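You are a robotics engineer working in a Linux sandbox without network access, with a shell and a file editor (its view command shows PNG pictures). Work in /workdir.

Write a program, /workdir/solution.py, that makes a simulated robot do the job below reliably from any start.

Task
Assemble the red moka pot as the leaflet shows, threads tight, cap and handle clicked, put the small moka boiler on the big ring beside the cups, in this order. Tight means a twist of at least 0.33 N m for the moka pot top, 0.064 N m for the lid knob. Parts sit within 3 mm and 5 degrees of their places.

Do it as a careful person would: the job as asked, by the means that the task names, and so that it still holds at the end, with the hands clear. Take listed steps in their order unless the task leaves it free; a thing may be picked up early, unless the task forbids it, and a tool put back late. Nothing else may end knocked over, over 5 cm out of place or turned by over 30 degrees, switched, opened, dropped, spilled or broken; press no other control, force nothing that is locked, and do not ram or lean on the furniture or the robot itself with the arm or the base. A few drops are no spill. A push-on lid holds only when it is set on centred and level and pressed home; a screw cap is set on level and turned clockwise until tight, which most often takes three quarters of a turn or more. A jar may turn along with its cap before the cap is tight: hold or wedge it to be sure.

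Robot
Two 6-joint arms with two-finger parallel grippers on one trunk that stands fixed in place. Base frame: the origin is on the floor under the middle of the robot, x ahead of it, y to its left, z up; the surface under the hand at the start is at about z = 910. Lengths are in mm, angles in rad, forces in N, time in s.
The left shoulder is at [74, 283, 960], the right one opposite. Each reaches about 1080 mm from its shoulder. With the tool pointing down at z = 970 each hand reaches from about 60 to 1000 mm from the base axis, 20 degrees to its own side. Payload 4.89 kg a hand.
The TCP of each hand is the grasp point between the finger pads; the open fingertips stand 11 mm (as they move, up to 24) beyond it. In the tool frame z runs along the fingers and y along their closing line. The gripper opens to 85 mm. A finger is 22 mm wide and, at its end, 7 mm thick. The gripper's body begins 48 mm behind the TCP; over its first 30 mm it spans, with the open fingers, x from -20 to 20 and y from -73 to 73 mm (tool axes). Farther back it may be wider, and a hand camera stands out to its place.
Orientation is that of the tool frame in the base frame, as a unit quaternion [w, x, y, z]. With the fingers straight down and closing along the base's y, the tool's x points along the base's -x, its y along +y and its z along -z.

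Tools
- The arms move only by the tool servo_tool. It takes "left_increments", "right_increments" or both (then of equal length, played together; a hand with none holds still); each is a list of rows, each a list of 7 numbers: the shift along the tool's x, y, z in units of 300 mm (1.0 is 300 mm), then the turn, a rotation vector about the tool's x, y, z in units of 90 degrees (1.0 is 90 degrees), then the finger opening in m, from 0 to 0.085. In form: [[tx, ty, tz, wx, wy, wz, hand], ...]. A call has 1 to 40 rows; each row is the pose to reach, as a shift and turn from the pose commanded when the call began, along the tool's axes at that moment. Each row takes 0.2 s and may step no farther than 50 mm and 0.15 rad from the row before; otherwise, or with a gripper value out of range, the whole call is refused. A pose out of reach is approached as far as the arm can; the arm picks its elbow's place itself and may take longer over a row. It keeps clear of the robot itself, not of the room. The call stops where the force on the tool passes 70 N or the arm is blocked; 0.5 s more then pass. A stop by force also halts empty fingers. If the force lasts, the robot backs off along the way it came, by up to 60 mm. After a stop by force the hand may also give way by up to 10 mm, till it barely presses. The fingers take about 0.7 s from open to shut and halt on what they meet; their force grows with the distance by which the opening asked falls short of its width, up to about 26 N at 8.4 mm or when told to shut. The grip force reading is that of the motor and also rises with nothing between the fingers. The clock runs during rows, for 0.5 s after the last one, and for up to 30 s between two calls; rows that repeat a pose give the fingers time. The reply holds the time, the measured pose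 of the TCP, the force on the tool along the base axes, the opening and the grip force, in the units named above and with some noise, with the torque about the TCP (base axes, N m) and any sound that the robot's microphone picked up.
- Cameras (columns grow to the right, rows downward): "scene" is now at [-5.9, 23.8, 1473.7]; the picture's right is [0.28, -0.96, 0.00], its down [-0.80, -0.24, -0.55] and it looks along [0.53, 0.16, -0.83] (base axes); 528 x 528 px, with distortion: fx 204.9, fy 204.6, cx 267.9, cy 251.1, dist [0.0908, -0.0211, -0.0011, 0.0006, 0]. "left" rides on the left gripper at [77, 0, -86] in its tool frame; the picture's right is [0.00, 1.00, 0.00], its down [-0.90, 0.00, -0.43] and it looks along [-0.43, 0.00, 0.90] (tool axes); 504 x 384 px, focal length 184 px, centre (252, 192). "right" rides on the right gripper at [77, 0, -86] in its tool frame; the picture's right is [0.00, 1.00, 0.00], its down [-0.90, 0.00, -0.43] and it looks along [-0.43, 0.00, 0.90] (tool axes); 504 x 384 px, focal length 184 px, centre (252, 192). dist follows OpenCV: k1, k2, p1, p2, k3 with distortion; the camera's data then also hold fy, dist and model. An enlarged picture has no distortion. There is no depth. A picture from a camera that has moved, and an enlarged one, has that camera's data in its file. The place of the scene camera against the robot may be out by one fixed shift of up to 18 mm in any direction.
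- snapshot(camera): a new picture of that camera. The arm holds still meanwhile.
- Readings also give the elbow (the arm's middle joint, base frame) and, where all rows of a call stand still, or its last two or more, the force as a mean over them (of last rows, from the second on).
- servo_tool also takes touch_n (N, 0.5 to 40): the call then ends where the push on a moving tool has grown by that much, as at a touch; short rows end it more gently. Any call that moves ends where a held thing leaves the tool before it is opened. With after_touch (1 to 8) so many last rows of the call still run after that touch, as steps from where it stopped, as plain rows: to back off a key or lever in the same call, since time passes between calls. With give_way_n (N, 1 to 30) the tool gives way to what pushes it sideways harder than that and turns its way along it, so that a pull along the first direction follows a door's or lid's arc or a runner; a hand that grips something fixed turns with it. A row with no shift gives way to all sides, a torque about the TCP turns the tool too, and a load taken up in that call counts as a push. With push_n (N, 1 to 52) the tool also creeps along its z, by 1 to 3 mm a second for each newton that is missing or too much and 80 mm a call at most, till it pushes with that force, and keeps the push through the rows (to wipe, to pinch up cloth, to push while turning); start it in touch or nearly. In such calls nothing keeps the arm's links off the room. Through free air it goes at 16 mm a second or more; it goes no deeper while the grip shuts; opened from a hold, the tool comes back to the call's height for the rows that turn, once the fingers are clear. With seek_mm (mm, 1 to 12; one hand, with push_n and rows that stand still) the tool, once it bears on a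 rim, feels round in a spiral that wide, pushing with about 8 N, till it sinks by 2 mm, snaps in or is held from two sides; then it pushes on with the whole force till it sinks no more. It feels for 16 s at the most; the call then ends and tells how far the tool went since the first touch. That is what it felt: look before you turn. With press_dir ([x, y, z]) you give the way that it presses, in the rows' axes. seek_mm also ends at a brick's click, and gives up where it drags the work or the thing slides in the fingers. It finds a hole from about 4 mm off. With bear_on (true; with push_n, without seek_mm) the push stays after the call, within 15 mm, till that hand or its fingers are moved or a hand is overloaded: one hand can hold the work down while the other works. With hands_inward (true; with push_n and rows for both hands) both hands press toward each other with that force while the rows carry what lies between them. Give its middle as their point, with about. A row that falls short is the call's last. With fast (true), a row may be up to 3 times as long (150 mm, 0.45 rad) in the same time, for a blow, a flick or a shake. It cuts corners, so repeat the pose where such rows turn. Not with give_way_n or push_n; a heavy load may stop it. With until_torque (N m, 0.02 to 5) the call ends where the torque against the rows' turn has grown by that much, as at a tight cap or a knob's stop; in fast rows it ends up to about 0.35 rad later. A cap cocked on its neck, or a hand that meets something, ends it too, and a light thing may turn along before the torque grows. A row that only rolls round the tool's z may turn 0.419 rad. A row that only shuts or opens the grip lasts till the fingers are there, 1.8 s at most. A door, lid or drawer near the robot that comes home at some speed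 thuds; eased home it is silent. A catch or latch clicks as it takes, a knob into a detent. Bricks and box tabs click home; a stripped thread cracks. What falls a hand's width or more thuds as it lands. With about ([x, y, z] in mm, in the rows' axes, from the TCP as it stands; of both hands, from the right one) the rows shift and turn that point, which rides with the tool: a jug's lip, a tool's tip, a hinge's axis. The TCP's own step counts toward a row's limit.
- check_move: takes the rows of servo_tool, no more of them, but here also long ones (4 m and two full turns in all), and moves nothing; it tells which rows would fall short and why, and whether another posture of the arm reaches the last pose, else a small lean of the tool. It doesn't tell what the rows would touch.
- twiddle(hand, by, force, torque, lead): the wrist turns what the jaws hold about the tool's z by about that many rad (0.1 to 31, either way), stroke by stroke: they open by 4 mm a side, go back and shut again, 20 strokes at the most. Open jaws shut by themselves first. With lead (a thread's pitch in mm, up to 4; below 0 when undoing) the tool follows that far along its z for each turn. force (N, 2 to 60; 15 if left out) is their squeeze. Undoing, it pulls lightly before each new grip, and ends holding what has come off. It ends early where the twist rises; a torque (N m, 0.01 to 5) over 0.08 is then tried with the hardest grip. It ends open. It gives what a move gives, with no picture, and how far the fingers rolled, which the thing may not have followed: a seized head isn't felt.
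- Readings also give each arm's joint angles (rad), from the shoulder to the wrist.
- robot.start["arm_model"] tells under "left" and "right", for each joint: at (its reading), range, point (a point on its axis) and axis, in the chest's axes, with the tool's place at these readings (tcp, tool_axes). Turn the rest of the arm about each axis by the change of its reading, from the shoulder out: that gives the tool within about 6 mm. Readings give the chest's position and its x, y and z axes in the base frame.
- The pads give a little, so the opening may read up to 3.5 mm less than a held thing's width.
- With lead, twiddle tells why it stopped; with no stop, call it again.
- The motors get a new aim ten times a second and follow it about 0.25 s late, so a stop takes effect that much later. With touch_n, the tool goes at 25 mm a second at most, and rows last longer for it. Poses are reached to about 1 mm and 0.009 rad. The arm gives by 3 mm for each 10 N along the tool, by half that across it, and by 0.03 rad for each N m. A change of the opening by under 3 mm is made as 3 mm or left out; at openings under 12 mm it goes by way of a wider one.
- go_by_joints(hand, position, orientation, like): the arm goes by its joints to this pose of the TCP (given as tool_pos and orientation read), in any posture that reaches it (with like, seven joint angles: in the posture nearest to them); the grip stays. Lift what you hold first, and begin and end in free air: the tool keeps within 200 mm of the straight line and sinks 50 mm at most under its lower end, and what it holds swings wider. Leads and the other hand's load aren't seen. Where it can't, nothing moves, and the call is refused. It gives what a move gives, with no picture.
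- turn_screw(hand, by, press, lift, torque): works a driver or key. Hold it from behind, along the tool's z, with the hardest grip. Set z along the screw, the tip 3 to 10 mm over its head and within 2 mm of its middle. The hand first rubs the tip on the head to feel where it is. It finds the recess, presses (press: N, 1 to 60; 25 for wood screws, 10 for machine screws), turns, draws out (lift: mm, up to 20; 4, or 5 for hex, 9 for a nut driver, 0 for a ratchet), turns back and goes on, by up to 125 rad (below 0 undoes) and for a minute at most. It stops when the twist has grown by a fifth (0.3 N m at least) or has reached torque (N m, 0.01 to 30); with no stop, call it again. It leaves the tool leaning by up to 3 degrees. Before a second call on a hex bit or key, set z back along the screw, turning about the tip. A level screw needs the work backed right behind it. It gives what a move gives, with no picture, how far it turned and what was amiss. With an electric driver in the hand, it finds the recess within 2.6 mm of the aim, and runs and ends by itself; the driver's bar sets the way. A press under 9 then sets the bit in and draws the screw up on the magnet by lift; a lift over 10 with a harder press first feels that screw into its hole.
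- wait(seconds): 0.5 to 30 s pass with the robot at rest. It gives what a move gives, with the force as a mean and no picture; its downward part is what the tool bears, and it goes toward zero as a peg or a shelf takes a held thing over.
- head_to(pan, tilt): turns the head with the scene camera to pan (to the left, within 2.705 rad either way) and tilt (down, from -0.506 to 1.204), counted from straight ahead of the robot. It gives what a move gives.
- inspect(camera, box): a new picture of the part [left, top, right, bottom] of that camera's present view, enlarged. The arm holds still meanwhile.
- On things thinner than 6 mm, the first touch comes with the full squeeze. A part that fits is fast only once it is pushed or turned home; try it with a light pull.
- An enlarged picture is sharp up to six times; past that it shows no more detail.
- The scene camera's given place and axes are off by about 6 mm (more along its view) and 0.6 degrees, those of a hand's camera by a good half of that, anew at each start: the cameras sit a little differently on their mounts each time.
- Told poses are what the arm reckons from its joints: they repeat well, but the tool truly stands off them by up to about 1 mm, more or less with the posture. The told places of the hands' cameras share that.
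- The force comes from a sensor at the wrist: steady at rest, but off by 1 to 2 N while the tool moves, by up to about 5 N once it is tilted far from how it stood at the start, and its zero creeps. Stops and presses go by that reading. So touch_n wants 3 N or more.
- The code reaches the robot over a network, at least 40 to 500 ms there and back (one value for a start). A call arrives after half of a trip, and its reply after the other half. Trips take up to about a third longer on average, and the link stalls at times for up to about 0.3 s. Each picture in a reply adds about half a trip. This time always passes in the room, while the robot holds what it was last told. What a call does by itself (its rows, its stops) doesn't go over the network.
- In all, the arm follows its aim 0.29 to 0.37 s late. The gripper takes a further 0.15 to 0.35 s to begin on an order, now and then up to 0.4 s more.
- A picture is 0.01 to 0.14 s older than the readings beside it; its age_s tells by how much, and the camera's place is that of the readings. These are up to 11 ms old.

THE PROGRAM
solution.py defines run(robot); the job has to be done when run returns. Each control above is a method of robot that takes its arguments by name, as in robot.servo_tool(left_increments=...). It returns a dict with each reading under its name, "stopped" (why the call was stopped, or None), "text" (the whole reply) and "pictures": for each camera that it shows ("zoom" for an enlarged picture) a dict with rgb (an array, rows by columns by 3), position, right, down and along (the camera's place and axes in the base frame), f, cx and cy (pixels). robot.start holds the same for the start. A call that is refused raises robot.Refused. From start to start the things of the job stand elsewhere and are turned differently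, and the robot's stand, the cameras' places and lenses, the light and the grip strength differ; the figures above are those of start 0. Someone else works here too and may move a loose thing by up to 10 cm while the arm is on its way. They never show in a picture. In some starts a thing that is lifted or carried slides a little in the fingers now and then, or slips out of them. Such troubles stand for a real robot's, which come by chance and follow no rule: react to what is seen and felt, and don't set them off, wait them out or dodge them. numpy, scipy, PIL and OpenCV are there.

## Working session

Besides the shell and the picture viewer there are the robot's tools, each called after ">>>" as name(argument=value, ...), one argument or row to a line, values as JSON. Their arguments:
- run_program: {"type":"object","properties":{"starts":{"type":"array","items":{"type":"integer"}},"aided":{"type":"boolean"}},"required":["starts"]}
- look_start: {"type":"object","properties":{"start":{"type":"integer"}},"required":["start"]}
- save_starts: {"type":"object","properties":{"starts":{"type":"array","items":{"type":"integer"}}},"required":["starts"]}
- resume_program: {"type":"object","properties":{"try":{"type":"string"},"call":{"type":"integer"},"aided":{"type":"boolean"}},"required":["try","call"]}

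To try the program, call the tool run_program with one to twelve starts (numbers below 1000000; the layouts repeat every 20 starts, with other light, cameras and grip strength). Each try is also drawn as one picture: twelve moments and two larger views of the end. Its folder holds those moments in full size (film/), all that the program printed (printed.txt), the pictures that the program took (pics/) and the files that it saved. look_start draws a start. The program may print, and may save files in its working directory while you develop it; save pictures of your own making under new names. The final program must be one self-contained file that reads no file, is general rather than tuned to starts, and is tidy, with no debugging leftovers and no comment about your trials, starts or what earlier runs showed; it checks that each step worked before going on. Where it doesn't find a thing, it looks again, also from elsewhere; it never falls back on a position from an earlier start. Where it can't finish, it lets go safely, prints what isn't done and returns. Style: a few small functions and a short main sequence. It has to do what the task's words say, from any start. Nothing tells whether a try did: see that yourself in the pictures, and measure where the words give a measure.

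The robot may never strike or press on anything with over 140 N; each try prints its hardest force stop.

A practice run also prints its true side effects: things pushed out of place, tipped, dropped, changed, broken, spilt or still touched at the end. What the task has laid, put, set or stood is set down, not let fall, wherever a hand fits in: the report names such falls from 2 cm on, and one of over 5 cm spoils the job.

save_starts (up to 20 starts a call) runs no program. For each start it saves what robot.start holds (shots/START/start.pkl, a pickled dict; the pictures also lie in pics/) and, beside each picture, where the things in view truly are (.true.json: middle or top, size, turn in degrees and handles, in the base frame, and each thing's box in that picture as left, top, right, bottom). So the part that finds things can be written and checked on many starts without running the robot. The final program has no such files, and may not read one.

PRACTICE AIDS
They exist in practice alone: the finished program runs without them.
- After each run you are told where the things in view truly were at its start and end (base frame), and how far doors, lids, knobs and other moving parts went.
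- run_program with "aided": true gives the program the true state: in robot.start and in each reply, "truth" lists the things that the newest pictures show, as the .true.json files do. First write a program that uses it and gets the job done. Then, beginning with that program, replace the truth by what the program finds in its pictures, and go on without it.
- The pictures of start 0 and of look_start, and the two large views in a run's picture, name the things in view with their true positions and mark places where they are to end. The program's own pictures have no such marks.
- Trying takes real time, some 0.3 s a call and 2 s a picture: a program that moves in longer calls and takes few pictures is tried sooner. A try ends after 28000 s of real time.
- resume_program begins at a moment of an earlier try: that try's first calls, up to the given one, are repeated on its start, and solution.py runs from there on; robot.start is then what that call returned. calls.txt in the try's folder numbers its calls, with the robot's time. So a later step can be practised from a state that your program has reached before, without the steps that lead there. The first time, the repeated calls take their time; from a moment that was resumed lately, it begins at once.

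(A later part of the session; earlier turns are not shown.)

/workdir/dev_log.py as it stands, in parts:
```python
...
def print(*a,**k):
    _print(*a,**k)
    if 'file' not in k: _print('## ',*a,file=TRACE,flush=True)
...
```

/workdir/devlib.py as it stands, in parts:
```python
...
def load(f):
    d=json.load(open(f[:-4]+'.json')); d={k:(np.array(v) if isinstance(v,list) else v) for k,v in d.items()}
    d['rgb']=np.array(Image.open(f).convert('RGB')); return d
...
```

```bash
cd /workdir && awk '/> put_in .* top/{f=1} f{print} /not get tight/{if(f) exit}' runs/035_start1/trace.txt | grep -v "^      err" | cut -c1-200 | head -120
```

```text
  # > put_in left top real 548 cpu 115
213 inspect left 72
  # check_hold top 0.53 at [ 521.8 -153.3  929. ] d [ 0.5  0.1 -0.3] rot [ 0.2  0.3 -0. ] tilt 9.1 yaw -136 true [521.0, -151.0] foot 929.5 tilt 10 yaw -135.0
  # check_hold top 0.53 at [ 521.8 -153.3  929. ] d [ 0.5  0.1 -0.3] rot [ 0.2  0.3 -0. ] tilt 9.2 yaw -136 true [521.0, -151.0] foot 929.5 tilt 10 yaw -135.0
214 313.4 l 3  [526.8, -142.8, 1079.8] F [-1.8, 0.9, -1.6] T [-0.11, -0.25, 0.03] g 65.9 40.7 J6 -1.229 
215 314.7 l 3  [596.2, -110.1, 1079.0] F [-0.5, 0.3, -1.1] T [-0.03, -0.06, -0.01] g 65.9 40.9 J6 -1.262 
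216 315.8 l 2  [596.1, -110.1, 1070.3] F [-1.5, 0.3, -0.9] T [-0.03, -0.22, 0.02] g 65.9 40.7 J6 -1.262 
217 inspect left 73
218 317.2 l 2  [596.1, -110.1, 1084.3] F [-1.4, 0.0, -2.2] T [0.0, -0.21, -0.01] g 65.9 40.7 J6 -1.262 
219 319.0 l 5  [427.8, -59.8, 1085.0] F [-0.7, -0.7, -1.9] T [0.15, -0.11, 0.0] g 65.9 41.0 J6 -1.171 
220 320.2 l 2  [428.0, -60.0, 1069.6] F [-1.6, 0.1, -0.6] T [0.0, -0.24, 0.02] g 65.9 41.1 J6 -1.171 
221 inspect left 74
  # locate pot 0.46 at [526.8 -34.5 909.5] d [-0.5 -0.1  0.1] rot [-0.   0.4  0. ] tilt 0.8 yaw -0 true [525.0, -33.0] foot 910.0 tilt 0 yaw -124.0
  # seat_of boiler 0.47 at [527.4 -34.7 909.5] d [ 0.6 -0.2  0. ] rot [0. 0. 0.] tilt 0.0 yaw -0 true [525.0, -33.0] foot 910.0 tilt 0 yaw -124.0
222 322.4 l 4  [527.4, -34.6, 1090.7] F [-1.6, -0.3, -0.5] T [0.07, -0.22, 0.0] g 65.9 40.5 J6 -1.3 
223 inspect left 75
  # check_hold top 0.55 at [ 527.1  -35.  1014.9] d [-0.3 -0.3 -0.1] rot [-0.  -0.1 -0. ] tilt 0.3 yaw -135 true [524.0, -38.0] foot 1015.5 tilt 1 yaw -135.0
  # check_hold top 0.55 at [ 527.2  -34.9 1015. ] d [-0.2 -0.2 -0.1] rot [-0.1  0.  -0. ] tilt 0.2 yaw -135 true [524.0, -38.0] foot 1015.5 tilt 1 yaw -135.0
224 324.9 l 7  [527.4, -35.0, 1050.9] F [-1.5, -0.5, -0.6] T [0.08, -0.23, 0.01] g 65.9 40.4 J6 -1.299 
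225 327.5 l 12 touch_n=4 [527.4, -35.2, 1037.3] F [-0.6, -0.4, 0.9] T [0.09, -0.13, 0.02] g 65.9 41.0 J6 -1.299 stopped in row 10 (left hand): the force on the tool changed by as much as was asked; th
  # release top foot [527.2 -35.5 961.5] tilt 0.2
226 329.3 l 1  [527.5, -35.2, 1037.4] F [-0.6, 0.0, 0.4] T [0.02, -0.08, 0.02] g 73.2 0.0 J6 -1.299 
227 330.8 l 4  [527.7, -34.2, 1073.0] F [-0.8, 0.4, 0.0] T [-0.04, -0.13, -0.01] g 73.2 0.1 J6 -1.299 
  # > sits top left  real 572 cpu 116
228 332.0 l 2  [527.5, -34.3, 1088.1] F [-1.4, 0.0, 0.0] T [0.03, -0.21, 0.0] g 73.2 0.2 J6 -1.3 
229 333.6 l 4  [584.7, -110.7, 1107.2] F [-1.7, 0.4, 0.7] T [-0.04, -0.25, 0.01] g 73.2 0.0 J6 -1.251 
230 inspect left 76
231 335.4 l 5  [436.1, -67.1, 1107.2] F [-0.5, 0.4, 0.6] T [-0.04, -0.08, 0.01] g 73.2 0.1 J6 -1.168 
232 inspect left 77
  # sits top 0.59 at [527.  -35.5 961.1] d [ 0.2 -1.   2.2] rot [-0.1  0.3  0. ] tilt 0.3 yaw -135 true [524.0, -38.0] foot 961.5 tilt 0 yaw -135.0
  # sits top 0.59 at [527.  -35.6 961.1] d [-0.  -0.1  0. ] rot [-0.1  0.  -0.5] tilt 0.4 yaw -135 true [524.0, -38.0] foot 961.5 tilt 0 yaw -135.0
  # > screw left top     real 578 cpu 117
  # > regrip left top real 578 cpu 117
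233 341.3 l 20  [527.4, -35.4, 1085.3] F [-1.6, 0.0, 0.6] T [0.02, -0.24, 0.01] g 77.2 0.1 J6 1.342 
234 342.4 l 2  [527.0, -35.3, 1070.6] F [-0.9, 0.5, 0.8] T [-0.07, -0.14, 0.0] g 77.2 0.1 J6 1.34 
235 343.6 l 2  [527.0, -35.2, 1066.4] F [-1.2, -0.3, 0.7] T [0.06, -0.17, 0.03] g 77.2 0.1 J6 1.34 
236 345.1 l 4 touch_n=4 [527.2, -35.4, 1047.9] F [-1.3, 0.6, 1.3] T [-0.06, -0.2, 0.02] g 77.2 0.1 J6 1.34 
237 346.7 l 4 touch_n=4 [527.2, -35.3, 1040.3] F [-1.3, -0.1, 0.8] T [0.03, -0.2, 0.02] g 77.2 0.1 J6 1.34 
238 348.0 l 1  [527.2, -35.3, 1040.3] F [-1.3, 0.0, 0.8] T [0.01, -0.21, 0.02] g 72.1 0.0 J6 1.34 
239 350.0 l 6 touch_n=5 [527.1, -35.4, 1010.2] F [-1.9, -0.1, 0.5] T [0.04, -0.29, 0.01] g 72.1 0.1 J6 1.34 
240 351.6 l 8 touch_n=5 [527.1, -35.3, 1006.4] F [-2.4, 0.2, 1.5] T [0.0, -0.31, 0.03] g 72.4 2.1 J6 1.34 stopped in row 5 (left hand): the force on the tool changed by as much as was asked; the comma
241 352.9 l 1  [527.0, -35.5, 1007.7] F [-1.6, 0.4, 3.6] T [-0.01, -0.2, 0.02] g 70.7 37.7 J6 1.34 
242 355.3 l 8 push_n=8 [526.8, -35.3, 1007.3] F [-1.8, 0.5, 9.5] T [0.09, -0.05, 0.06] g 70.7 37.0 J6 0.644 
243 357.6 l 8 push_n=8 [527.1, -35.9, 1006.9] F [-1.1, 0.5, 7.5] T [0.04, -0.08, 0.06] g 70.7 36.7 J6 -0.054 
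244 359.9 l 8 push_n=8 [527.4, -35.8, 1006.6] F [-1.4, 0.7, 7.1] T [0.02, -0.11, 0.07] g 70.7 36.6 J6 -0.752 
245 362.3 l 8 push_n=8 [527.4, -36.1, 1006.3] F [-0.8, 0.9, 7.5] T [0.0, 0.02, 0.05] g 70.7 36.2 J6 -1.452 
246 364.6 l 8 push_n=8 [527.3, -36.2, 1006.0] F [-1.4, -1.9, 7.3] T [-0.02, -0.13, 0.04] g 70.7 35.8 J6 -2.15 
247 366.9 l 8 push_n=8 [527.1, -36.4, 1005.6] F [-0.9, -2.8, 8.8] T [0.12, -0.06, 0.04] g 70.7 35.9 J6 -2.854 
  # release top foot [527.4 -36.4 959. ] tilt 0.2
248 368.1 l 2  [527.0, -36.0, 1005.6] F [-0.7, -0.8, 0.5] T [0.04, -0.16, 0.03] g 70.7 36.2 J6 -2.854 
249 369.4 l 1  [527.0, -36.0, 1005.6] F [-0.6, -0.2, 0.3] T [0.04, -0.09, 0.02] g 77.2 0.0 J6 -2.854 
250 371.3 l 6  [526.7, -35.9, 1069.2] F [-0.8, 0.0, 0.7] T [0.03, -0.11, -0.01] g 77.2 0.2 J6 -2.854 
  # > regrip left top real 635 cpu 118
251 372.5 l 2  [526.6, -35.8, 1082.7] F [-1.5, 0.5, 0.5] T [-0.06, -0.21, -0.01] g 77.2 0.0 J6 -2.854 
252 378.1 l 24  [526.8, -35.9, 1067.5] F [-1.1, -0.3, 1.1] T [0.05, -0.16, 0.02] g 77.2 0.1 J6 0.288 
253 379.2 l 2  [526.7, -36.1, 1064.7] F [-0.9, -0.4, 1.5] T [0.06, -0.14, 0.03] g 77.2 0.0 J6 0.288 
254 380.8 l 4 touch_n=4 [527.4, -35.9, 1046.3] F [-1.2, 0.0, 1.3] T [0.0, -0.19, 0.05] g 77.2 0.0 J6 0.288 
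255 382.5 l 5 touch_n=4 [527.2, -36.5, 1038.4] F [-0.8, 0.0, 1.2] T [0.0, -0.12, 0.03] g 77.2 0.1 J6 0.288 
256 383.8 l 1  [527.2, -36.5, 1038.4] F [-0.9, -0.1, 1.2] T [0.02, -0.14, 0.03] g 72.4 0.0 J6 0.288 
257 385.8 l 6 touch_n=5 [527.2, -36.3, 1007.8] F [-1.2, 0.1, 1.3] T [0.0, -0.17, 0.02] g 72.4 0.0 J6 0.288 
258 387.5 l 8 touch_n=5 [527.5, -36.0, 1004.2] F [-1.9, -0.1, 2.1] T [0.05, -0.23, 0.02] g 72.9 2.2 J6 0.288 stopped in row 5 (left hand): the force on the tool changed by as much as was asked; the co
259 389.0 l 1  [527.4, -36.2, 1005.6] F [-1.7, 0.4, 3.8] T [-0.01, -0.21, 0.01] g 70.7 37.2 J6 0.288 
260 391.3 l 8 push_n=8 [527.0, -36.5, 1005.3] F [-1.2, -1.9, 7.9] T [0.02, -0.08, 0.05] g 70.7 37.1 J6 -0.412 
261 393.7 l 8 push_n=8 [526.5, -36.8, 1005.1] F [-3.9, 0.7, 8.2] T [0.09, -0.11, 0.05] g 70.7 36.8 J6 -1.112 
262 396.0 l 8 push_n=8 [527.0, -36.1, 1004.8] F [-1.6, 0.6, 8.3] T [-0.01, -0.12, 0.06] g 70.5 36.6 J6 -1.813 
263 398.4 l 8 push_n=8 [526.9, -35.6, 1004.5] F [-1.3, 0.9, 7.7] T [-0.02, -0.08, 0.06] g 70.5 35.5 J6 -2.517 
  # release top foot [527.1 -35.7 957.9] tilt 0.0
264 399.5 l 2  [526.9, -35.6, 1004.5] F [-0.5, 0.3, 1.4] T [-0.05, -0.12, 0.02] g 70.5 36.2 J6 -2.517 
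265 400.8 l 1  [526.9, -35.6, 1004.5] F [-1.0, 0.2, 0.8] T [-0.02, -0.16, 0.02] g 76.7 0.1 J6 -2.517 
266 402.8 l 6  [526.9, -35.4, 1068.7] F [-1.0, 0.2, 0.5] T [-0.01, -0.16, 0.0] g 77.2 0.1 J6 -2.517 
  # > regrip left top real 671 cpu 118
267 404.0 l 2  [526.9, -35.5, 1081.8] F [-1.5, -0.1, 0.7] T [0.03, -0.23, 0.01] g 77.2 0.1 J6 -2.517 
268 409.5 l 24  [527.4, -36.1, 1067.2] F [-0.9, 0.4, 1.4] T [-0.05, -0.16, 0.01] g 76.7 0.1 J6 0.63 
269 410.7 l 2  [527.3, -36.1, 1062.9] F [-1.7, -0.1, 1.6] T [0.03, -0.26, 0.02] g 76.7 0.0 J6 0.628 
270 412.2 l 4 touch_n=4 [527.2, -36.4, 1045.0] F [-1.0, 0.2, 1.6] T [0.0, -0.17, 0.03] g 76.7 0.1 J6 0.628 
271 413.9 l 5 touch_n=4 [527.4, -36.3, 1037.1] F [-1.1, 0.1, 0.9] T [0.01, -0.18, 0.02] g 76.7 0.1 J6 0.628 
272 415.3 l 1  [527.4, -36.3, 1037.2] F [-1.2, 0.0, 0.9] T [0.02, -0.2, 0.01] g 72.1 0.0 J6 0.628 
273 417.2 l 6 touch_n=5 [527.3, -35.7, 1007.2] F [-1.0, 0.0, 1.3] T [0.02, -0.16, 0.02] g 72.1 0.1 J6 0.628 
274 419.0 l 8 touch_n=5 [527.4, -35.5, 1002.6] F [-1.6, 0.4, 1.6] T [0.0, -0.2, 0.02] g 72.4 2.1 J6 0.628 stopped in row 6 (left hand): the force on the tool changed by as much as was asked; the comma
275 420.3 l 1  [527.4, -35.6, 1003.4] F [-1.2, 0.1, 3.3] T [0.02, -0.19, 0.02] g 71.6 33.2 J6 0.628 
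276 422.7 l 8 push_n=8 [527.6, -35.7, 1003.1] F [1.4, 0.0, 8.2] T [0.0, -0.09, 0.03] g 71.3 32.4 J6 -0.073 
277 425.0 l 8 push_n=8 [527.4, -35.9, 1002.9] F [-1.5, 0.6, 7.7] T [-0.03, -0.2, 0.04] g 71.3 32.0 J6 -0.773 
278 427.3 l 8 push_n=8 [527.3, -35.9, 1002.6] F [-1.4, 0.5, 8.1] T [0.1, -0.36, 0.05] g 71.3 31.6 J6 -1.471 
279 429.7 l 8 push_n=8 [527.2, -36.3, 1002.3] F [-1.6, 0.0, 8.3] T [0.05, -0.18, 0.08] g 71.3 31.6 J6 -2.173 
280 432.0 l 8 push_n=8 [526.8, -36.0, 1002.4] F [-2.3, 0.4, 8.4] T [-0.03, -0.21, 0.08] g 71.3 31.6 J6 -2.873 
  # release top foot [527.3 -35.9 956.9] tilt 0.3
281 434.1 l 2  [527.0, -35.8, 1003.1] F [-1.5, 0.0, -0.1] T [0.02, -0.23, 0.02] g 71.3 30.8 J6 -2.875 
282 436.1 l 1  [527.0, -35.8, 1003.1] F [-1.3, 0.4, 1.2] T [-0.04, -0.21, 0.03] g 76.7 0.1 J6 -2.875 
283 438.1 l 6  [527.1, -35.6, 1067.8] F [-2.1, -0.1, 0.6] T [0.03, -0.33, -0.01] g 76.7 0.0 J6 -2.875 
  # > regrip left top real 720 cpu 118
284 439.3 l 2  [527.2, -35.8, 1081.3] F [-0.9, 0.4, 0.2] T [-0.03, -0.15, 0.0] g 76.7 0.1 J6 -2.875 
285 444.8 l 24  [527.4, -35.9, 1066.8] F [-1.6, 0.7, 1.6] T [-0.08, -0.24, 0.02] g 76.7 0.0 J6 0.265 
286 446.0 l 2  [527.4, -35.6, 1062.7] F [-1.1, 0.5, 1.7] T [-0.05, -0.17, 0.02] g 76.7 0.0 J6 0.264 
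287 447.5 l 4 touch_n=4 [527.3, -36.0, 1044.5] F [-1.2, 0.2, 1.6] T [-0.01, -0.19, 0.03] g 76.7 0.1 J6 0.264 
288 449.1 l 4 touch_n=4 [527.3, -35.8, 1036.8] F [-1.3, 0.5, 1.6] T [-0.04, -0.2, 0.04] g 76.7 0.1 J6 0.264 
289 450.2 l 1  [527.3, -35.8, 1036.8] F [-1.4, 0.4, 1.5] T [-0.04, -0.22, 0.03] g 72.1 0.1 J6 0.264 
290 452.1 l 6 touch_n=5 [527.6, -35.4, 1006.7] F [-1.0, 0.2, 1.5] T [-0.01, -0.16, 0.04] g 72.1 0.1 J6 0.264 
291 453.9 l 8 touch_n=5 [527.0, -35.6, 1001.8] F [-1.9, 0.5, 2.5] T [-0.05, -0.23, 0.04] g 72.4 2.4 J6 0.264 stopped in row 6 (left hand): the force on the tool changed by as much as was asked; the co
292 455.5 l 1  [527.3, -35.8, 1002.9] F [-2.1, 0.6, 2.8] T [0.01, -0.3, 0.03] g 70.7 37.1 J6 0.264 
293 457.8 l 8 push_n=8 [527.5, -35.9, 1003.0] F [-1.2, 0.3, 8.0] T [0.07, -0.18, 0.07] g 70.5 36.4 J6 -0.435 
294 460.2 l 8 push_n=8 [527.8, -36.1, 1003.0] F [-1.8, 0.6, 8.6] T [0.04, -0.1, 0.08] g 69.9 35.5 J6 -1.131 
295 462.5 l 8 push_n=8 [527.5, -35.9, 1003.2] F [-2.3, 1.2, 10.1] T [-0.01, -0.15, 0.09] g 69.9 34.6 J6 -1.838 
296 464.9 l 8 push_n=8 [527.9, -35.5, 1003.6] F [-2.4, 1.9, 7.8] T [-0.03, -0.42, 0.07] g 69.7 33.5 J6 -2.538 
  # release top foot [527.7 -35.7 958.3] tilt 0.1
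297 466.0 l 2  [527.7, -35.4, 1003.6] F [0.2, 0.3, 3.5] T [-0.06, -0.43, 0.05] g 69.7 33.4 J6 -2.538 
298 467.1 l 2  [527.9, -35.4, 1003.9] F [-1.2, 0.2, -1.2] T [-0.04, -0.34, 0.02] g 69.1 33.3 J6 -2.539 
299 469.1 l 1  [527.9, -35.4, 1004.7] F [-1.5, 0.0, 1.0] T [0.03, -0.23, 0.01] g 76.7 0.0 J6 -2.539 
300 471.1 l 6  [527.5, -36.1, 1068.7] F [-1.7, 0.6, 1.1] T [-0.06, -0.26, 0.01] g 76.7 0.0 J6 -2.538 
  # > regrip left top real 764 cpu 118
301 472.2 l 2  [527.6, -36.0, 1082.2] F [-1.4, 0.0, 0.9] T [0.0, -0.23, 0.02] g 76.7 0.0 J6 -2.538 
302 477.8 l 24  [527.2, -36.1, 1067.5] F [-1.2, 0.2, 1.1] T [0.0, -0.19, 0.04] g 76.7 0.0 J6 0.604 
303 478.9 l 2  [527.6, -36.0, 1063.1] F [-2.0, 0.1, 1.1] T [0.0, -0.29, 0.03] g 76.7 0.2 J6 0.602 
304 480.5 l 4 touch_n=4 [527.6, -35.9, 1045.3] F [-1.8, 0.8, 0.8] T [-0.09, -0.28, 0.03] g 76.7 0.1 J6 0.602 
305 482.0 l 4 touch_n=4 [527.9, -35.7, 1037.7] F [-1.3, 0.4, 0.6] T [-0.03, -0.21, 0.02] g 76.7 0.0 J6 0.602 
306 483.6 l 1  [527.9, -35.7, 1037.6] F [-1.3, 0.4, 0.8] T [-0.03, -0.2, 0.02] g 72.1 0.1 J6 0.602 
307 485.5 l 6 touch_n=5 [527.7, -35.5, 1007.3] F [-1.1, 0.8, 1.0] T [-0.09, -0.17, 0.03] g 72.1 0.1 J6 0.602 
308 487.4 l 8 touch_n=5 [527.7, -35.2, 1001.3] F [-2.2, 0.9, 1.4] T [-0.06, -0.3, 0.02] g 72.4 1.7 J6 0.6 stopped in row 7 (left hand): the force on the tool changed by as much as was asked; the comma
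309 488.7 l 1  [527.5, -35.2, 1002.2] F [-2.0, 0.3, 3.3] T [0.0, -0.28, 0.02] g 71.3 32.9 J6 0.602 
310 491.1 l 8 push_n=8 [527.2, -35.6, 1002.2] F [-1.1, 0.3, 8.3] T [0.0, -0.14, 0.1] g 71.3 32.3 J6 -0.093 
  # > screw left top     real 787 cpu 118
```

```bash
cd /workdir && sed -n 655,800p runs/035_start1/trace.txt | grep -v "^      err" | cut -c1-130; for s in 0 2 3; do echo == $s; grep "push_n=42" runs/035_start$s/trace.txt | awk '{print $16,$18,$20}' | tr -d ']' | tr '\n' ';'; echo; done
```

```text
  # > screw left top     real 787 cpu 118
311 492.8 l 5 push_n=42 [527.5, -36.6, 1002.1] F [-4.7, 1.7, 43.0] T [0.02, 0.16, 0.23] g 71.3 31.9 J6 -0.286 
312 494.6 l 5 push_n=42 [528.3, -36.8, 1002.1] F [-3.5, 1.0, 42.0] T [0.0, -0.12, 0.36] g 71.3 31.9 J6 -0.487 
313 496.3 l 5 push_n=42 [528.6, -37.3, 1002.3] F [-2.9, -1.7, 41.8] T [0.02, -0.03, 0.35] g 71.3 32.0 J6 -0.684 
314 498.0 l 5 push_n=42 [528.6, -37.0, 1002.3] F [-2.2, -0.9, 42.3] T [-0.03, 0.09, 0.3] g 71.3 32.0 J6 -0.888 
315 499.8 l 5 push_n=42 [528.5, -37.2, 1002.3] F [-2.3, -0.1, 42.2] T [-0.04, 0.19, 0.29] g 71.3 32.3 J6 -1.091 
316 501.5 l 5 push_n=42 [528.2, -37.1, 1002.2] F [-3.0, -1.7, 42.3] T [-0.02, 0.22, 0.31] g 71.3 32.2 J6 -1.283 
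317 503.2 l 5 push_n=42 [527.8, -36.9, 1002.1] F [-3.2, -2.4, 42.7] T [0.1, 0.22, 0.33] g 71.3 31.2 J6 -1.484 
318 505.0 l 5 push_n=42 [528.1, -37.2, 1002.1] F [-3.0, 0.4, 42.6] T [-0.03, 0.0, 0.32] g 71.3 32.7 J6 -1.686 
319 506.7 l 5 push_n=42 [528.1, -36.9, 1002.1] F [-4.7, -0.4, 41.8] T [0.1, 0.0, 0.31] g 71.3 32.5 J6 -1.881 
320 508.5 l 5 push_n=42 [528.6, -36.7, 1001.9] F [-2.4, -2.0, 43.1] T [0.23, 0.02, 0.36] g 71.3 32.2 J6 -2.084 
321 510.2 l 5 push_n=42 [528.5, -36.5, 1001.9] F [-3.7, 0.2, 42.4] T [0.0, -0.04, 0.31] g 71.3 32.0 J6 -2.283 
322 512.0 l 5 push_n=42 [528.6, -37.0, 1001.9] F [-2.3, 0.0, 42.1] T [-0.03, -0.03, 0.32] g 71.3 32.3 J6 -2.484 
323 513.7 l 5 push_n=42 [528.8, -36.6, 1001.9] F [-2.5, -1.0, 42.3] T [-0.02, 0.02, 0.33] g 71.3 32.1 J6 -2.686 
324 515.4 l 5 push_n=42 [528.8, -36.9, 1001.8] F [0.1, -1.5, 42.2] T [0.0, 0.11, 0.35] g 71.3 32.5 J6 -2.887 
  # release top foot [529.3 -36.6 958.2] tilt 0.4
325 517.2 l 5  [528.6, -36.5, 1001.9] F [0.8, -4.1, 9.0] T [-0.2, -0.28, 0.02] g 71.3 32.8 J6 -2.899 
326 518.3 l 2  [527.7, -36.1, 1002.1] F [-0.3, -1.0, 1.0] T [-0.19, -0.26, 0.01] g 71.3 31.9 J6 -2.897 
327 519.6 l 1  [527.5, -35.3, 1002.1] F [-1.5, -0.1, 0.8] T [0.03, -0.24, 0.02] g 76.7 0.1 J6 -2.897 
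328 521.6 l 6  [527.5, -35.5, 1068.3] F [-1.8, 0.3, 0.7] T [-0.03, -0.29, 0.01] g 76.7 0.1 J6 -2.897 
  # > regrip left top real 849 cpu 118
329 522.8 l 2  [527.6, -35.6, 1083.0] F [-1.2, 0.5, 0.2] T [-0.07, -0.18, 0.0] g 76.7 0.1 J6 -2.897 
330 528.3 l 24  [528.3, -35.8, 1067.4] F [-1.3, 0.5, 0.7] T [-0.05, -0.2, 0.01] g 76.7 0.1 J6 0.241 
331 529.5 l 2  [528.2, -35.4, 1063.7] F [-1.2, 0.9, 1.0] T [-0.11, -0.19, 0.01] g 76.7 0.1 J6 0.241 
332 531.0 l 4 touch_n=4 [528.1, -35.5, 1045.5] F [-1.4, 0.8, 1.1] T [-0.1, -0.22, 0.02] g 76.7 0.1 J6 0.241 
333 532.6 l 4 touch_n=4 [528.1, -35.6, 1037.4] F [-1.4, 0.2, 1.4] T [0.0, -0.21, 0.04] g 76.7 0.0 J6 0.241 
334 533.9 l 1  [528.0, -35.6, 1037.4] F [-1.2, 0.3, 1.4] T [-0.02, -0.18, 0.03] g 72.1 0.0 J6 0.241 
335 535.9 l 6 touch_n=5 [527.5, -35.6, 1007.4] F [-1.0, 0.9, 1.1] T [-0.11, -0.15, 0.02] g 72.1 0.1 J6 0.241 
336 537.7 l 8 touch_n=5 [527.5, -35.4, 1001.4] F [-1.4, 0.6, 1.6] T [-0.03, -0.18, 0.02] g 72.4 2.5 J6 0.241 stopped in row 6 (lef
337 539.0 l 1  [527.3, -35.2, 1002.8] F [-1.5, 0.6, 3.0] T [-0.01, -0.21, 0.02] g 70.7 37.7 J6 0.241 
338 540.8 l 5 push_n=42 [527.7, -36.4, 1002.6] F [-5.5, 0.9, 42.3] T [0.24, 0.12, 0.31] g 70.7 37.8 J6 0.056 
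339 542.5 l 5 push_n=42 [528.4, -36.6, 1002.7] F [-2.8, 0.5, 42.0] T [0.15, 0.08, 0.33] g 70.7 37.8 J6 -0.145 
340 544.3 l 5 push_n=42 [528.8, -36.5, 1002.7] F [-2.8, -1.1, 41.2] T [-0.02, 0.03, 0.37] g 70.7 37.4 J6 -0.346 
341 546.0 l 5 push_n=42 [528.6, -37.0, 1002.7] F [-3.7, -1.4, 41.4] T [0.01, -0.04, 0.39] g 70.7 38.1 J6 -0.546 
342 547.8 l 5 push_n=42 [528.8, -36.7, 1002.7] F [-2.5, -0.7, 41.0] T [-0.09, 0.09, 0.35] g 70.7 37.3 J6 -0.745 
343 549.5 l 5 push_n=42 [528.9, -36.7, 1002.7] F [-0.1, -1.9, 41.4] T [0.02, 0.05, 0.32] g 70.7 38.1 J6 -0.948 
344 551.3 l 5 push_n=42 [528.3, -36.6, 1002.7] F [-3.5, 1.3, 41.2] T [0.06, 0.0, 0.34] g 70.7 37.6 J6 -1.148 
345 553.0 l 5 push_n=42 [528.6, -36.7, 1002.7] F [-2.9, -1.1, 40.9] T [0.04, 0.0, 0.39] g 70.7 37.6 J6 -1.347 
346 554.7 l 5 push_n=42 [528.8, -36.6, 1002.6] F [-2.8, -0.8, 43.4] T [0.03, 0.03, 0.35] g 70.7 37.9 J6 -1.546 
347 556.5 l 5 push_n=42 [528.3, -36.5, 1002.6] F [-2.3, 0.6, 41.8] T [0.25, 0.08, 0.32] g 70.7 37.7 J6 -1.747 
348 558.2 l 5 push_n=42 [528.5, -37.0, 1002.6] F [-2.4, -0.6, 41.4] T [-0.05, 0.01, 0.36] g 70.7 37.9 J6 -1.943 
349 560.0 l 5 push_n=42 [528.5, -36.6, 1002.6] F [-2.1, 0.3, 41.6] T [0.03, -0.04, 0.35] g 70.7 38.2 J6 -2.143 
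350 561.7 l 5 push_n=42 [529.2, -36.8, 1002.4] F [-0.4, 1.6, 43.7] T [-0.06, 0.03, 0.34] g 70.7 37.8 J6 -2.342 
351 563.5 l 5 push_n=42 [529.3, -36.8, 1002.4] F [-1.7, 2.4, 43.3] T [-0.14, -0.24, 0.34] g 70.7 37.7 J6 -2.541 
352 565.2 l 5 push_n=42 [529.2, -36.6, 1002.4] F [-0.9, 1.4, 42.2] T [-0.04, -0.21, 0.42] g 70.7 37.5 J6 -2.744 
353 567.0 l 5 push_n=42 [528.7, -37.3, 1002.4] F [-2.5, -1.0, 42.1] T [-0.1, 0.08, 0.31] g 70.7 38.1 J6 -2.943 
  # release top foot [528.4 -37.1 958.1] tilt 0.6
354 568.7 l 5  [528.8, -36.6, 1002.6] F [0.3, -3.2, 9.5] T [-0.3, -0.32, 0.01] g 70.7 37.7 J6 -2.955 
355 569.8 l 2  [528.1, -35.5, 1003.0] F [-0.7, 0.5, 1.2] T [-0.26, -0.27, 0.0] g 70.5 37.8 J6 -2.955 
356 571.8 l 1  [528.2, -35.5, 1003.0] F [-0.9, 0.8, 1.0] T [-0.08, -0.14, 0.02] g 77.2 0.1 J6 -2.957 
357 573.8 l 6  [527.9, -35.4, 1068.9] F [-1.1, 0.7, 0.6] T [-0.09, -0.17, 0.01] g 77.2 0.1 J6 -2.957 
  # > regrip left top real 934 cpu 118
358 575.0 l 2  [528.0, -35.5, 1082.6] F [-1.3, 0.9, 0.5] T [-0.1, -0.19, 0.01] g 77.2 0.1 J6 -2.957 
359 580.5 l 24  [526.7, -34.4, 1067.4] F [-1.3, 1.0, 1.7] T [-0.12, -0.21, 0.02] g 77.2 0.1 J6 0.182 
360 581.7 l 2  [527.4, -34.5, 1063.7] F [-1.5, 0.7, 1.3] T [-0.08, -0.22, 0.02] g 77.2 0.0 J6 0.18 
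361 582.8 l 2  [527.4, -34.6, 1063.8] F [-1.4, 0.5, 1.2] T [-0.05, -0.2, 0.02] g 77.2 0.1 J6 0.18 
362 584.0 l 2  [527.4, -34.6, 1063.8] F [-1.8, 0.5, 1.0] T [-0.06, -0.26, 0.02] g 77.2 0.1 J6 0.188 
363 585.5 l 4 touch_n=4 [527.8, -34.7, 1045.9] F [-1.1, 0.5, 1.0] T [-0.06, -0.15, 0.04] g 77.2 0.1 J6 0.188 
364 587.2 l 5 touch_n=4 [527.8, -34.9, 1037.5] F [-0.8, 0.6, 0.7] T [-0.06, -0.13, 0.03] g 77.2 0.1 J6 0.188 
365 588.4 l 1  [527.7, -34.9, 1037.6] F [-1.0, 0.6, 0.8] T [-0.06, -0.16, 0.02] g 72.1 0.1 J6 0.19 
366 590.4 l 6 touch_n=5 [527.2, -35.0, 1008.1] F [-1.0, 0.8, 1.6] T [-0.09, -0.16, 0.02] g 72.1 0.0 J6 0.192 
367 592.3 l 8 touch_n=5 [527.1, -34.8, 1001.0] F [-1.5, 0.8, 1.9] T [-0.1, -0.19, 0.04] g 72.9 2.0 J6 0.192 stopped in row 7 (left
368 593.6 l 1  [527.1, -34.8, 1001.3] F [-1.5, 0.8, 2.1] T [-0.08, -0.21, 0.04] g 72.4 34.7 J6 0.192 
369 595.4 l 5 push_n=42 [528.0, -34.8, 1001.2] F [-6.1, 3.0, 42.5] T [-0.08, -0.02, 0.32] g 72.1 34.6 J6 -0.003 
370 597.1 l 5 push_n=42 [528.6, -35.7, 1001.2] F [-3.3, 1.8, 41.5] T [-0.11, 0.0, 0.37] g 72.1 34.5 J6 -0.201 
##  the top does not get tight; trying again
371 598.8 l 5  [527.7, -34.4, 1025.6] F [-1.4, 1.3, -2.9] T [-0.17, -0.21, 0.0] g 72.1 33.5 J6 -0.209 
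  # > install top real 965 cpu 118
  # > put_in left top real 965 cpu 118
372 inspect left 78
  # check_hold top 0.48 at [528.2 -35.1 980.1] d [-0.9 -0.3  3. ] rot [-0.  0. -1.] tilt 0.5 yaw 137 true [525.0, -32.0] foot 980.
  # check_hold top 0.47 at [528.2 -35.2 980.1] d [-1.  -0.3  3. ] rot [-0.   0.  -2.3] tilt 0.5 yaw 138 true [525.0, -32.0] foot 9
373 600.7 l 2  [527.5, -34.3, 1040.6] F [-1.3, 0.9, -2.9] T [-0.1, -0.2, 0.01] g 72.1 33.3 J6 -0.209 
374 602.3 l 4  [622.0, -21.6, 1047.5] F [-1.9, 1.9, -2.2] T [-0.15, -0.2, 0.0] g 72.1 33.2 J6 -0.328 
375 inspect left 79
376 604.4 l 5  [509.7, -128.4, 1046.8] F [-0.6, 1.1, -2.7] T [-0.12, -0.11, 0.01] g 71.6 32.8 J6 -0.119 
377 inspect left 80
  # locate pot 0.03 at [533.8 -35.  910. ] d [ 7.  -0.5  0.5] rot [  4.7 -10.5   0.4] tilt 10.9 yaw 0 true [509.0, -131.0] foot 95
  # locate pot 0.03 at [525.2 -39.6 908.2] d [-1.6 -5.1 -1.3] rot [ 0.6 -1.4 -0. ] tilt 1.0 yaw -0 true [509.0, -131.0] foot 955.0
  # > look_for pot left real 980 cpu 120
378 607.4 l 7  [606.0, 14.6, 1170.0] F [-1.0, 0.5, -2.6] T [-0.05, -0.14, 0.01] g 71.6 32.1 J6 0.435 
== 0
0.28 69.8 J6;0.31 70.6 J6;0.31 70.6 J6;0.3 70.6 J6;0.34 71.0 J6;0.35 71.0 J6;0.36 71.0 J6;0.33 71.0 J6;0.33 71.0 J6;0.38 71.0 J6;0.37 71.0 J6;0.35 71.0 J6;0.4 71.0 J6;0.38 71.0 J6;0.36 71.0 J6;0.38 71.0 J6;0.35 71.4 J6;0.37 71.4 J6;0.4 71.4 J6;0.38 71.8 J6;0.33 71.8 J6;0.39 71.8 J6;0.38 71.8 J6;0.36 71.8 J6;0.36 71.8 J6;0.39 71.8 J6;0.36 71.8 J6;0.36 71.8 J6;0.4 71.8 J6;0.35 72.2 J6;0.36 72.2 J6;0.39 72.2 J6;
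== 2
0.23 69.8 J6;0.28 69.8 J6;0.28 70.6 J6;0.25 70.6 J6;0.36 70.6 J6;0.33 70.6 J6;0.3 70.6 J6;0.36 70.6 J6;0.29 70.6 J6;0.29 71.6 J6;0.32 71.6 J6;0.32 71.6 J6;0.36 71.6 J6;0.35 71.6 J6;0.31 71.6 J6;0.32 71.6 J6;0.44 71.6 J6;0.37 72.0 J6;0.32 72.0 J6;0.3 72.0 J6;0.33 72.0 J6;0.36 72.0 J6;0.34 72.0 J6;0.35 72.0 J6;0.32 72.0 J6;0.31 71.6 J6;0.35 71.6 J6;0.39 71.6 J6;0.34 71.6 J6;0.39 71.6 J6;0.39 71.6 J6;0.33 71.6 J6;
== 3
0.24 70.1 J6;0.24 70.8 J6;0.25 70.8 J6;0.3 70.8 J6;0.31 70.8 J6;0.31 70.8 J6;0.31 70.8 J6;0.31 70.8 J6;0.3 70.8 J6;0.32 70.8 J6;0.31 70.8 J6;0.34 70.8 J6;0.33 70.8 J6;0.31 70.8 J6;0.33 70.8 J6;0.34 70.8 J6;0.35 70.8 J6;0.3 70.8 J6;0.32 70.8 J6;0.35 70.8 J6;0.34 70.8 J6;0.31 70.8 J6;0.35 70.8 J6;0.44 70.8 J6;0.36 70.8 J6;0.34 70.8 J6;0.33 70.8 J6;0.34 70.8 J6;0.36 70.8 J6;0.36 70.8 J6;0.38 70.8 J6;0.35 70.8 J6;
```

```bash
cd /workdir && ls src; grep -n "push_n=4[0-9]\|push_n=5" -r runs/0[12]*/printed.txt | cut -c1-220 | head -40
```

```text
base.py
calib.py
detect.py
exp.py
t1.py
t10.py
t11.py
t12.py
t13.py
t14.py
t15.py
t16.py
t2.py
t3.py
t4.py
t5.py
t6.py
t7.py
t8.py
t9.py
vision.py
```

```bash
cd /workdir && grep -n "until_torque\|push_n" src/t*.py src/exp.py | cut -c1-220 | head -30; ls runs | tr '\n' ' '; grep -l "0.4[5-9]" runs/0[012]*/printed.txt | head -30
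```

```text
src/t11.py:17:    L.play([(L.p,L.R,0)]*5,push_n=8,seek_mm=3); L.say('seek'); print('socket at',tR.T@(L.p+L.R@rel[0]-tp))
src/t12.py:5:        L.play([(L.p,L.R,0)]*4,push_n=f); L.say('push'); print('  tips',L.p[2]-tip(0)-top[2])
src/t13.py:7:        L.play([(L.p,L.R@turn(Z*0.07*i),10) for i in (1,2,3,4,4,4)],push_n=10); 
src/t8.py:7:    L.play([(L.p,L.R,50)]*8,push_n=40); L.say('push')
src/t8.py:10:        L.play([(L.p,L.R@turn(Z*0.03*i),50) for i in range(1,8)],push_n=40,until_torque=0.45); L.say('turn'); print(L.J[6])
src/t9.py:3:    L.play([(L.p,L.R,50)]*6,push_n=42); L.say('push')
src/t9.py:5:        L.play([(L.p,L.R@turn(Z*0.02*i),50) for i in range(1,6)],push_n=42); L.say('turn')
src/t9.py:16:    L.play([(L.p,L.R,10)]*5,push_n=10); L.say('push'); print('  foot at',(L.p+L.R@rel[0]-pos).round(1))
src/t9.py:20:        L.play([(L.p,L.R,0)]*5,push_n=f); L.say('push'); print('  tips',L.p[2]-tip(0)-pos[2])
002_start1 003_start0 004_start13 005_start13 006_start0 007_start0 008_start0 009_start0 010_start0 011_start0 012_start0 013_start0 014_start0 015_start0 016_start0 017_start0 018_start0 019_start0 020_start0 021_start0 022_start0 023_start0 024_start0 025_start0 026_start0 027_start0 028_start0 029_start0 029_start1 029_start2 029_start3 029_start4 029_start5 029_start6 029_start7 029_start8 029_start9 030_start10 030_start11 030_start12 030_start13 030_start14 030_start15 030_start16 030_start17 030_start18 030_start19 031_start10 031_start12 031_start13 031_start14 031_start16 031_start3 031_start5 031_start8 032_start0 033_start0 034_start0 035_start0 035_start1 035_start2 035_start3 runs/003_start0/printed.txt
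runs/010_start0/printed.txt
runs/011_start0/printed.txt
runs/014_start0/printed.txt
runs/015_start0/printed.txt
runs/016_start0/printed.txt
runs/017_start0/printed.txt
runs/018_start0/printed.txt
runs/020_start0/printed.txt
runs/022_start0/printed.txt
```

```bash
cd /workdir && grep -n -B12 -A12 "slipped" runs/035_start0/trace.txt | grep -v "      err" | cut -c1-250; python3 - <<'E'
import pickle
L=pickle.load(open('/workdir/runs/035_start1/log.pkl','rb'))
print([e['truth'] for e in L if e['name']=='top'][-1])
E
```

```text
107-58 inspect left 26
108-  # locate funnel 0.55 at [508.8 246.5 917. ] d [-0.1  0.  -0. ] rot [ 0.   0.1 -0. ] tilt 0.3 yaw -0 true [510.0, 247.0] foot 918.0 tilt 0 yaw -165.0
109-59 120.2 l 2  [509.2, 246.6, 1020.3] F [-0.7, -0.3, 0.8] T [0.04, -0.1, 0.01] g 66.3 0.0 J6 0.084 
111-60 122.2 l 6 touch_n=4 [509.6, 246.6, 993.6] F [-0.6, -0.7, 0.6] T [0.1, -0.1, 0.0] g 66.3 0.1 J6 0.084 
113-61 124.1 l 5 touch_n=4 [509.3, 246.5, 985.7] F [-0.1, -0.4, 0.4] T [0.06, -0.01, 0.01] g 66.3 0.0 J6 0.084 
115-62 125.6 l 1  [509.3, 246.5, 985.8] F [-0.3, -0.8, 0.8] T [0.09, -0.04, 0.01] g 53.8 22.7 J6 0.082 
117-63 127.3 l 4  [509.5, 246.3, 1000.1] F [-0.1, 0.0, -0.7] T [-0.01, 0.0, 0.0] g 44.5 0.1 J6 0.084 stopped in row 4 (left hand): the held thing left the tool; the commanded pose is now the measured one
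119:##  it slipped out of the fingers; trying again
120-64 129.1 l 5  [509.2, 246.4, 1045.3] F [0.0, 0.0, -0.3] T [-0.01, 0.0, -0.01] g 44.5 0.1 J6 0.084 
122-  # > install funnel real 325 cpu 104
123-  # > take funnel real 325 cpu 104
124-65 131.8 l 7  [494.5, 151.7, 1043.5] F [-0.5, 0.4, 0.0] T [-0.07, -0.06, 0.01] g 66.3 0.0 J6 -0.501 
126-66 inspect left 27
127-67 133.8 l 5  [603.8, 261.1, 1042.8] F [-0.3, -0.5, -0.3] T [0.06, -0.03, 0.01] g 66.3 0.1 J6 -0.742 
129-68 inspect left 28
130-  # locate funnel 0.05 at [505.7 248.4 927.3] d [-3.3  2.2 -4. ] rot [-0.6 -0.1 -0. ] tilt 0.6 yaw -0 true [510.0, 231.0] foot 910.0 tilt 55 yaw -174.0
131-  # locate funnel 0.06 at [525.1 257.7 929.4] d [16.1 11.4 -1.9] rot [ 8.6 -2.5 -0.1] tilt 8.9 yaw -0 true [510.0, 231.0] foot 910.0 tilt 55 yaw -174.0
{'name': 'moka pot top', 'centre': [495.0, -150.0, 1219.0], 'size': [85.0, 67.0, 81.0], 'yaw': -179.0, 'tilt': 2, 'foot_top_z': [1177.0, 1261.0]}
```

```bash
cd /workdir && for r in 014 015 016; do echo == $r; head -40 runs/${r}_start0/printed.txt | cut -c1-200; done; sed -n 1,14p src/t9.py
```

```text
== 014
[0.405, 0.175, 0.0, 1.717, 1.906, 1.569, -3.06]
regrip t254.6 l [ 511.4   80.1 1030.2] F [-0.8  0.3  1.1] T [-0.05 -0.1   0.  ] g 66.3 25.7 
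turn t256.9 l [ 511.1   79.7 1029.7] F [-0.7  1.2  6.8] T [-0.15  0.09  0.07] g 66.3 25.9 
2.328
  TRUE top ([509.0, 83.0, 999.0], 133.0, 0, [959.0, 1039.0])
  TRUE boiler ([510.0, 81.0, 939.0], -116.0, 0, [910.0, 968.0])
turn t259.3 l [ 510.9   79.7 1029. ] F [-1.3  0.4  7.3] T [ 0.02 -0.03  0.06] g 66.3 26.2 
1.632
  TRUE top ([512.0, 84.0, 999.0], 93.0, 0, [958.0, 1039.0])
  TRUE boiler ([510.0, 81.0, 939.0], -116.0, 0, [910.0, 968.0])
turn t261.8 l [ 511.    79.9 1028.6] F [-2.5  0.3  9. ] T [0.04 0.08 0.06] g 66.3 26.0 
0.932
  TRUE top ([515.0, 84.0, 998.0], 53.0, 0, [958.0, 1039.0])
  TRUE boiler ([510.0, 81.0, 939.0], -117.0, 0, [910.0, 968.0])
turn t264.2 l [ 511.    80.  1028.1] F [-1.   0.9  6.7] T [-0.05  0.01  0.06] g 66.3 26.0 
0.23
  TRUE top ([516.0, 81.0, 998.0], 12.0, 0, [958.0, 1038.0])
  TRUE boiler ([510.0, 81.0, 939.0], -117.0, 0, [910.0, 968.0])
turn t266.7 l [ 511.2   80.  1027.7] F [-0.3  1.   6.1] T [-0.23  0.08  0.05] g 66.3 26.0 
-0.468
  TRUE top ([516.0, 78.0, 998.0], -27.0, 0, [957.0, 1038.0])
  TRUE boiler ([510.0, 81.0, 939.0], -117.0, 0, [910.0, 968.0])
turn t269.2 l [ 511.5   80.  1027.1] F [-0.8  0.5  6.5] T [-0.08  0.15  0.07] g 66.3 25.8 
-1.169
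  TRUE top ([514.0, 76.0, 997.0], -68.0, 0, [957.0, 1038.0])
  TRUE boiler ([510.0, 81.0, 939.0], -118.0, 0, [910.0, 968.0])
turn t271.8 l [ 511.2   79.6 1026.1] F [-0.8  0.4  8.4] T [-0.03  0.01  0.15] g 66.3 25.9 
-1.866
  TRUE top ([510.0, 75.0, 997.0], -107.0, 0, [957.0, 1037.0])
  TRUE boiler ([510.0, 81.0, 939.0], -148.0, 0, [910.0, 968.0])
turn t274.2 l [ 511.8   79.6 1025.4] F [-0.1  0.9  7.1] T [-0.1   0.08  0.13] g 66.3 26.0 
-2.567
  TRUE top ([508.0, 77.0, 997.0], -147.0, 0, [957.0, 1037.0])
  TRUE boiler ([512.0, 82.0, 939.0], 173.0, 0, [910.0, 968.0])
== 015
[0.401, 0.169, 0.0, 1.693, 1.871, 1.56, -2.567]
deep t295.1 l [ 511.8   79.6 1000.2] F [-0.1  0.1  0.9] T [0.   0.03 0.02] g 73.3 1.3 stopped in row 11 (left hand): touch
regrip t296.5 l [ 511.6   79.9 1001.5] F [-0.6  1.1  2.5] T [-0.11 -0.04  0.02] g 71.8 17.7 
push t299.0 l [ 512.    79.7 1001.3] F [-5.7  4.2 40. ] T [0.14 0.19 0.02] g 71.8 17.8 
turn t301.5 l [ 512.6   79.3 1001.5] F [-1.9 -0.3  1.6] T [-0.01  0.06  0.01] g 71.8 18.7 stopped in row 4 (left hand): the torque grew by the amount asked; the commanded pose is now the measured one
0.494
  TRUE top ([509.0, 77.0, 997.0], -151.0, 0, [957.0, 1038.0])
  TRUE boiler ([513.0, 82.0, 939.0], 172.0, 0, [910.0, 968.0])
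== 016
push t303.8 l [ 513.1   79.4 1001.3] F [-5.9  3.6 42.4] T [0.16 0.27 0.02] g 71.8 18.3 
turn t305.6 l [ 513.9   79.3 1000.8] F [-4.1  3.4 42.3] T [0.29 0.17 0.46] g 72.2 18.9 
  TRUE top ([510.0, 78.0, 997.0], -155.0, 0, [957.0, 1037.0])
  TRUE boiler ([515.0, 82.0, 939.0], 169.0, 0, [910.0, 968.0])
turn t307.7 l [ 514.6   78.8 1000.7] F [-2.8  0.7 41.2] T [0.2  0.12 0.45] g 72.5 19.4 
  TRUE top ([511.0, 78.0, 997.0], -161.0, 0, [957.0, 1037.0])
  TRUE boiler ([516.0, 81.0, 939.0], 164.0, 0, [910.0, 968.0])
turn t309.7 l [ 514.4   78.6 1000.5] F [-3.8  1.  43.3] T [0.24 0.06 0.49] g 72.5 20.2 
  TRUE top ([511.0, 78.0, 997.0], -166.0, 0, [957.0, 1037.0])
  TRUE boiler ([516.0, 81.0, 939.0], 159.0, 0, [910.0, 968.0])
ease t311.0 l [ 514.6   78.7 1000.5] F [-3.8  1.  40.7] T [ 0.27 -0.14  0.13] g 72.5 21.0 
open t313.2 l [ 514.7   78.8 1000.6] F [-0.9  0.1 -0.7] T [-0.02 -0.15  0.02] g 85.0 0.0 
up t314.5 l [ 514.1   79.8 1062. ] F [-0.9 -0.1 -0.6] T [ 0.   -0.14 -0.01] g 85.0 0.0 
  TRUE top ([511.0, 78.0, 997.0], -167.0, 0, [957.0, 1037.0])
  TRUE boiler ([516.0, 81.0, 939.0], 159.0, 0, [910.0, 968.0])
  fit cap [379.1 -40.5 912.5] [-0.1 -0.3] 0.4
at cap t326.2 l [379.1 -40.6 945.1] F [-0.7  1.1 -0.1] T [-0.15 -0.11  0.02] g 32.0 0.1 
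grip t327.7 l [379.2 -40.6 945.1] F [-0.5  0.7 -0.2] T [-0.09 -0.08  0.01] g 19.5 22.3 
  fit cap in hand [ 511.3   80.8 1099.8] [ 0.4 -0.7] 0.62
  rel [ 0.2  0.  32.6] -> [ 0.6  0.2 30.8] [-0.3 -0.4]
  fit top [513.9  79.  955.6] [0. 0.] 0.51
down t343.7 l [ 514.8   79.  1047.2] F [-0.5  0.5  0. ] T [-0.09 -0.08  0.03] g 19.5 21.8 stopped in row 8 (left hand): touch
  foot at [ 0.5 -0.1 60.8]
push t345.6 l [ 514.9   78.8 1040.4] F [1.5 0.9 4.5] T [-0.05 -0.06  0.02] g 19.5 21.9 
  foot at [ 0.6 -0.3 54. ]
  TRUE top ([511.0, 78.0, 997.0], -167.0, 0, [957.0, 1037.0])
  TRUE cap ([515.0, 79.0, 1022.0], 20.0, 0, [1014.0, 1030.0])
touch t352.2 l [ 514.    78.9 1052.9] F [-0.3  1.   0.7] T [-0.13 -0.02  0.02] g 0.0 20.9 stopped in row 4 (left hand): touch
  tips 73.93852314994876
push t354.0 l [ 513.9   78.7 1051.7] F [-2.1  2.  11.5] T [-0.1   0.08  0.01] g 0.0 15.8 heard: snap
  tips 72.73852314994872
push t355.9 l [ 514.    78.6 1051.7] F [-2.7  2.2 17.3] T [-0.06  0.09  0.02] g 0.0 16.1 
  tips 72.73852314994872
push t357.7 l [ 514.1   78.5 1051.7] F [-3.4  3.1 23.7] T [-0.12  0.12  0.01] g 0.0 15.5 
  tips 72.73852314994872
push t359.6 l [ 514.3   78.4 1051.6] F [-4.3  3.3 30. ] T [-0.07  0.15  0.02] g 0.0 16.0 
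  tips 72.63852314994858
  TRUE top ([511.0, 78.0, 997.0], -167.0, 0, [957.0, 1037.0])
  TRUE cap ([515.0, 79.0, 1020.0], 20.0, 0, [1012.0, 1028.0])
def run(robot):
    L=Arm(robot,'left'); L.g=50
    L.play([(L.p,L.R,50)]*6,push_n=42); L.say('push')
    for k in range(3):
        L.play([(L.p,L.R@turn(Z*0.02*i),50) for i in range(1,6)],push_n=42); L.say('turn')
        tr(robot,'scene','top','boiler')
    L.play([(L.p-L.R[:,2]*1,L.R,50)]); L.say('ease')
    L.grip(85); L.say('open'); L.go(L.p+Z*80); L.say('up')
    tr(robot,'left','top','boiler')
    n='cap'; pot=np.array([512,80,957.])
    rel=pick(L,n,np.array([378,-41,918.]),7,10)
    L.go([pot[0],pot[1],1130],down()); rel=in_hand(L,n,rel)
    pos,R=locate(L,'top',pot,tilt=0)
    p,R=aligned(L,rel,pos+Z*70); L.go(p+Z*30,R); L.settle(p,R)
```

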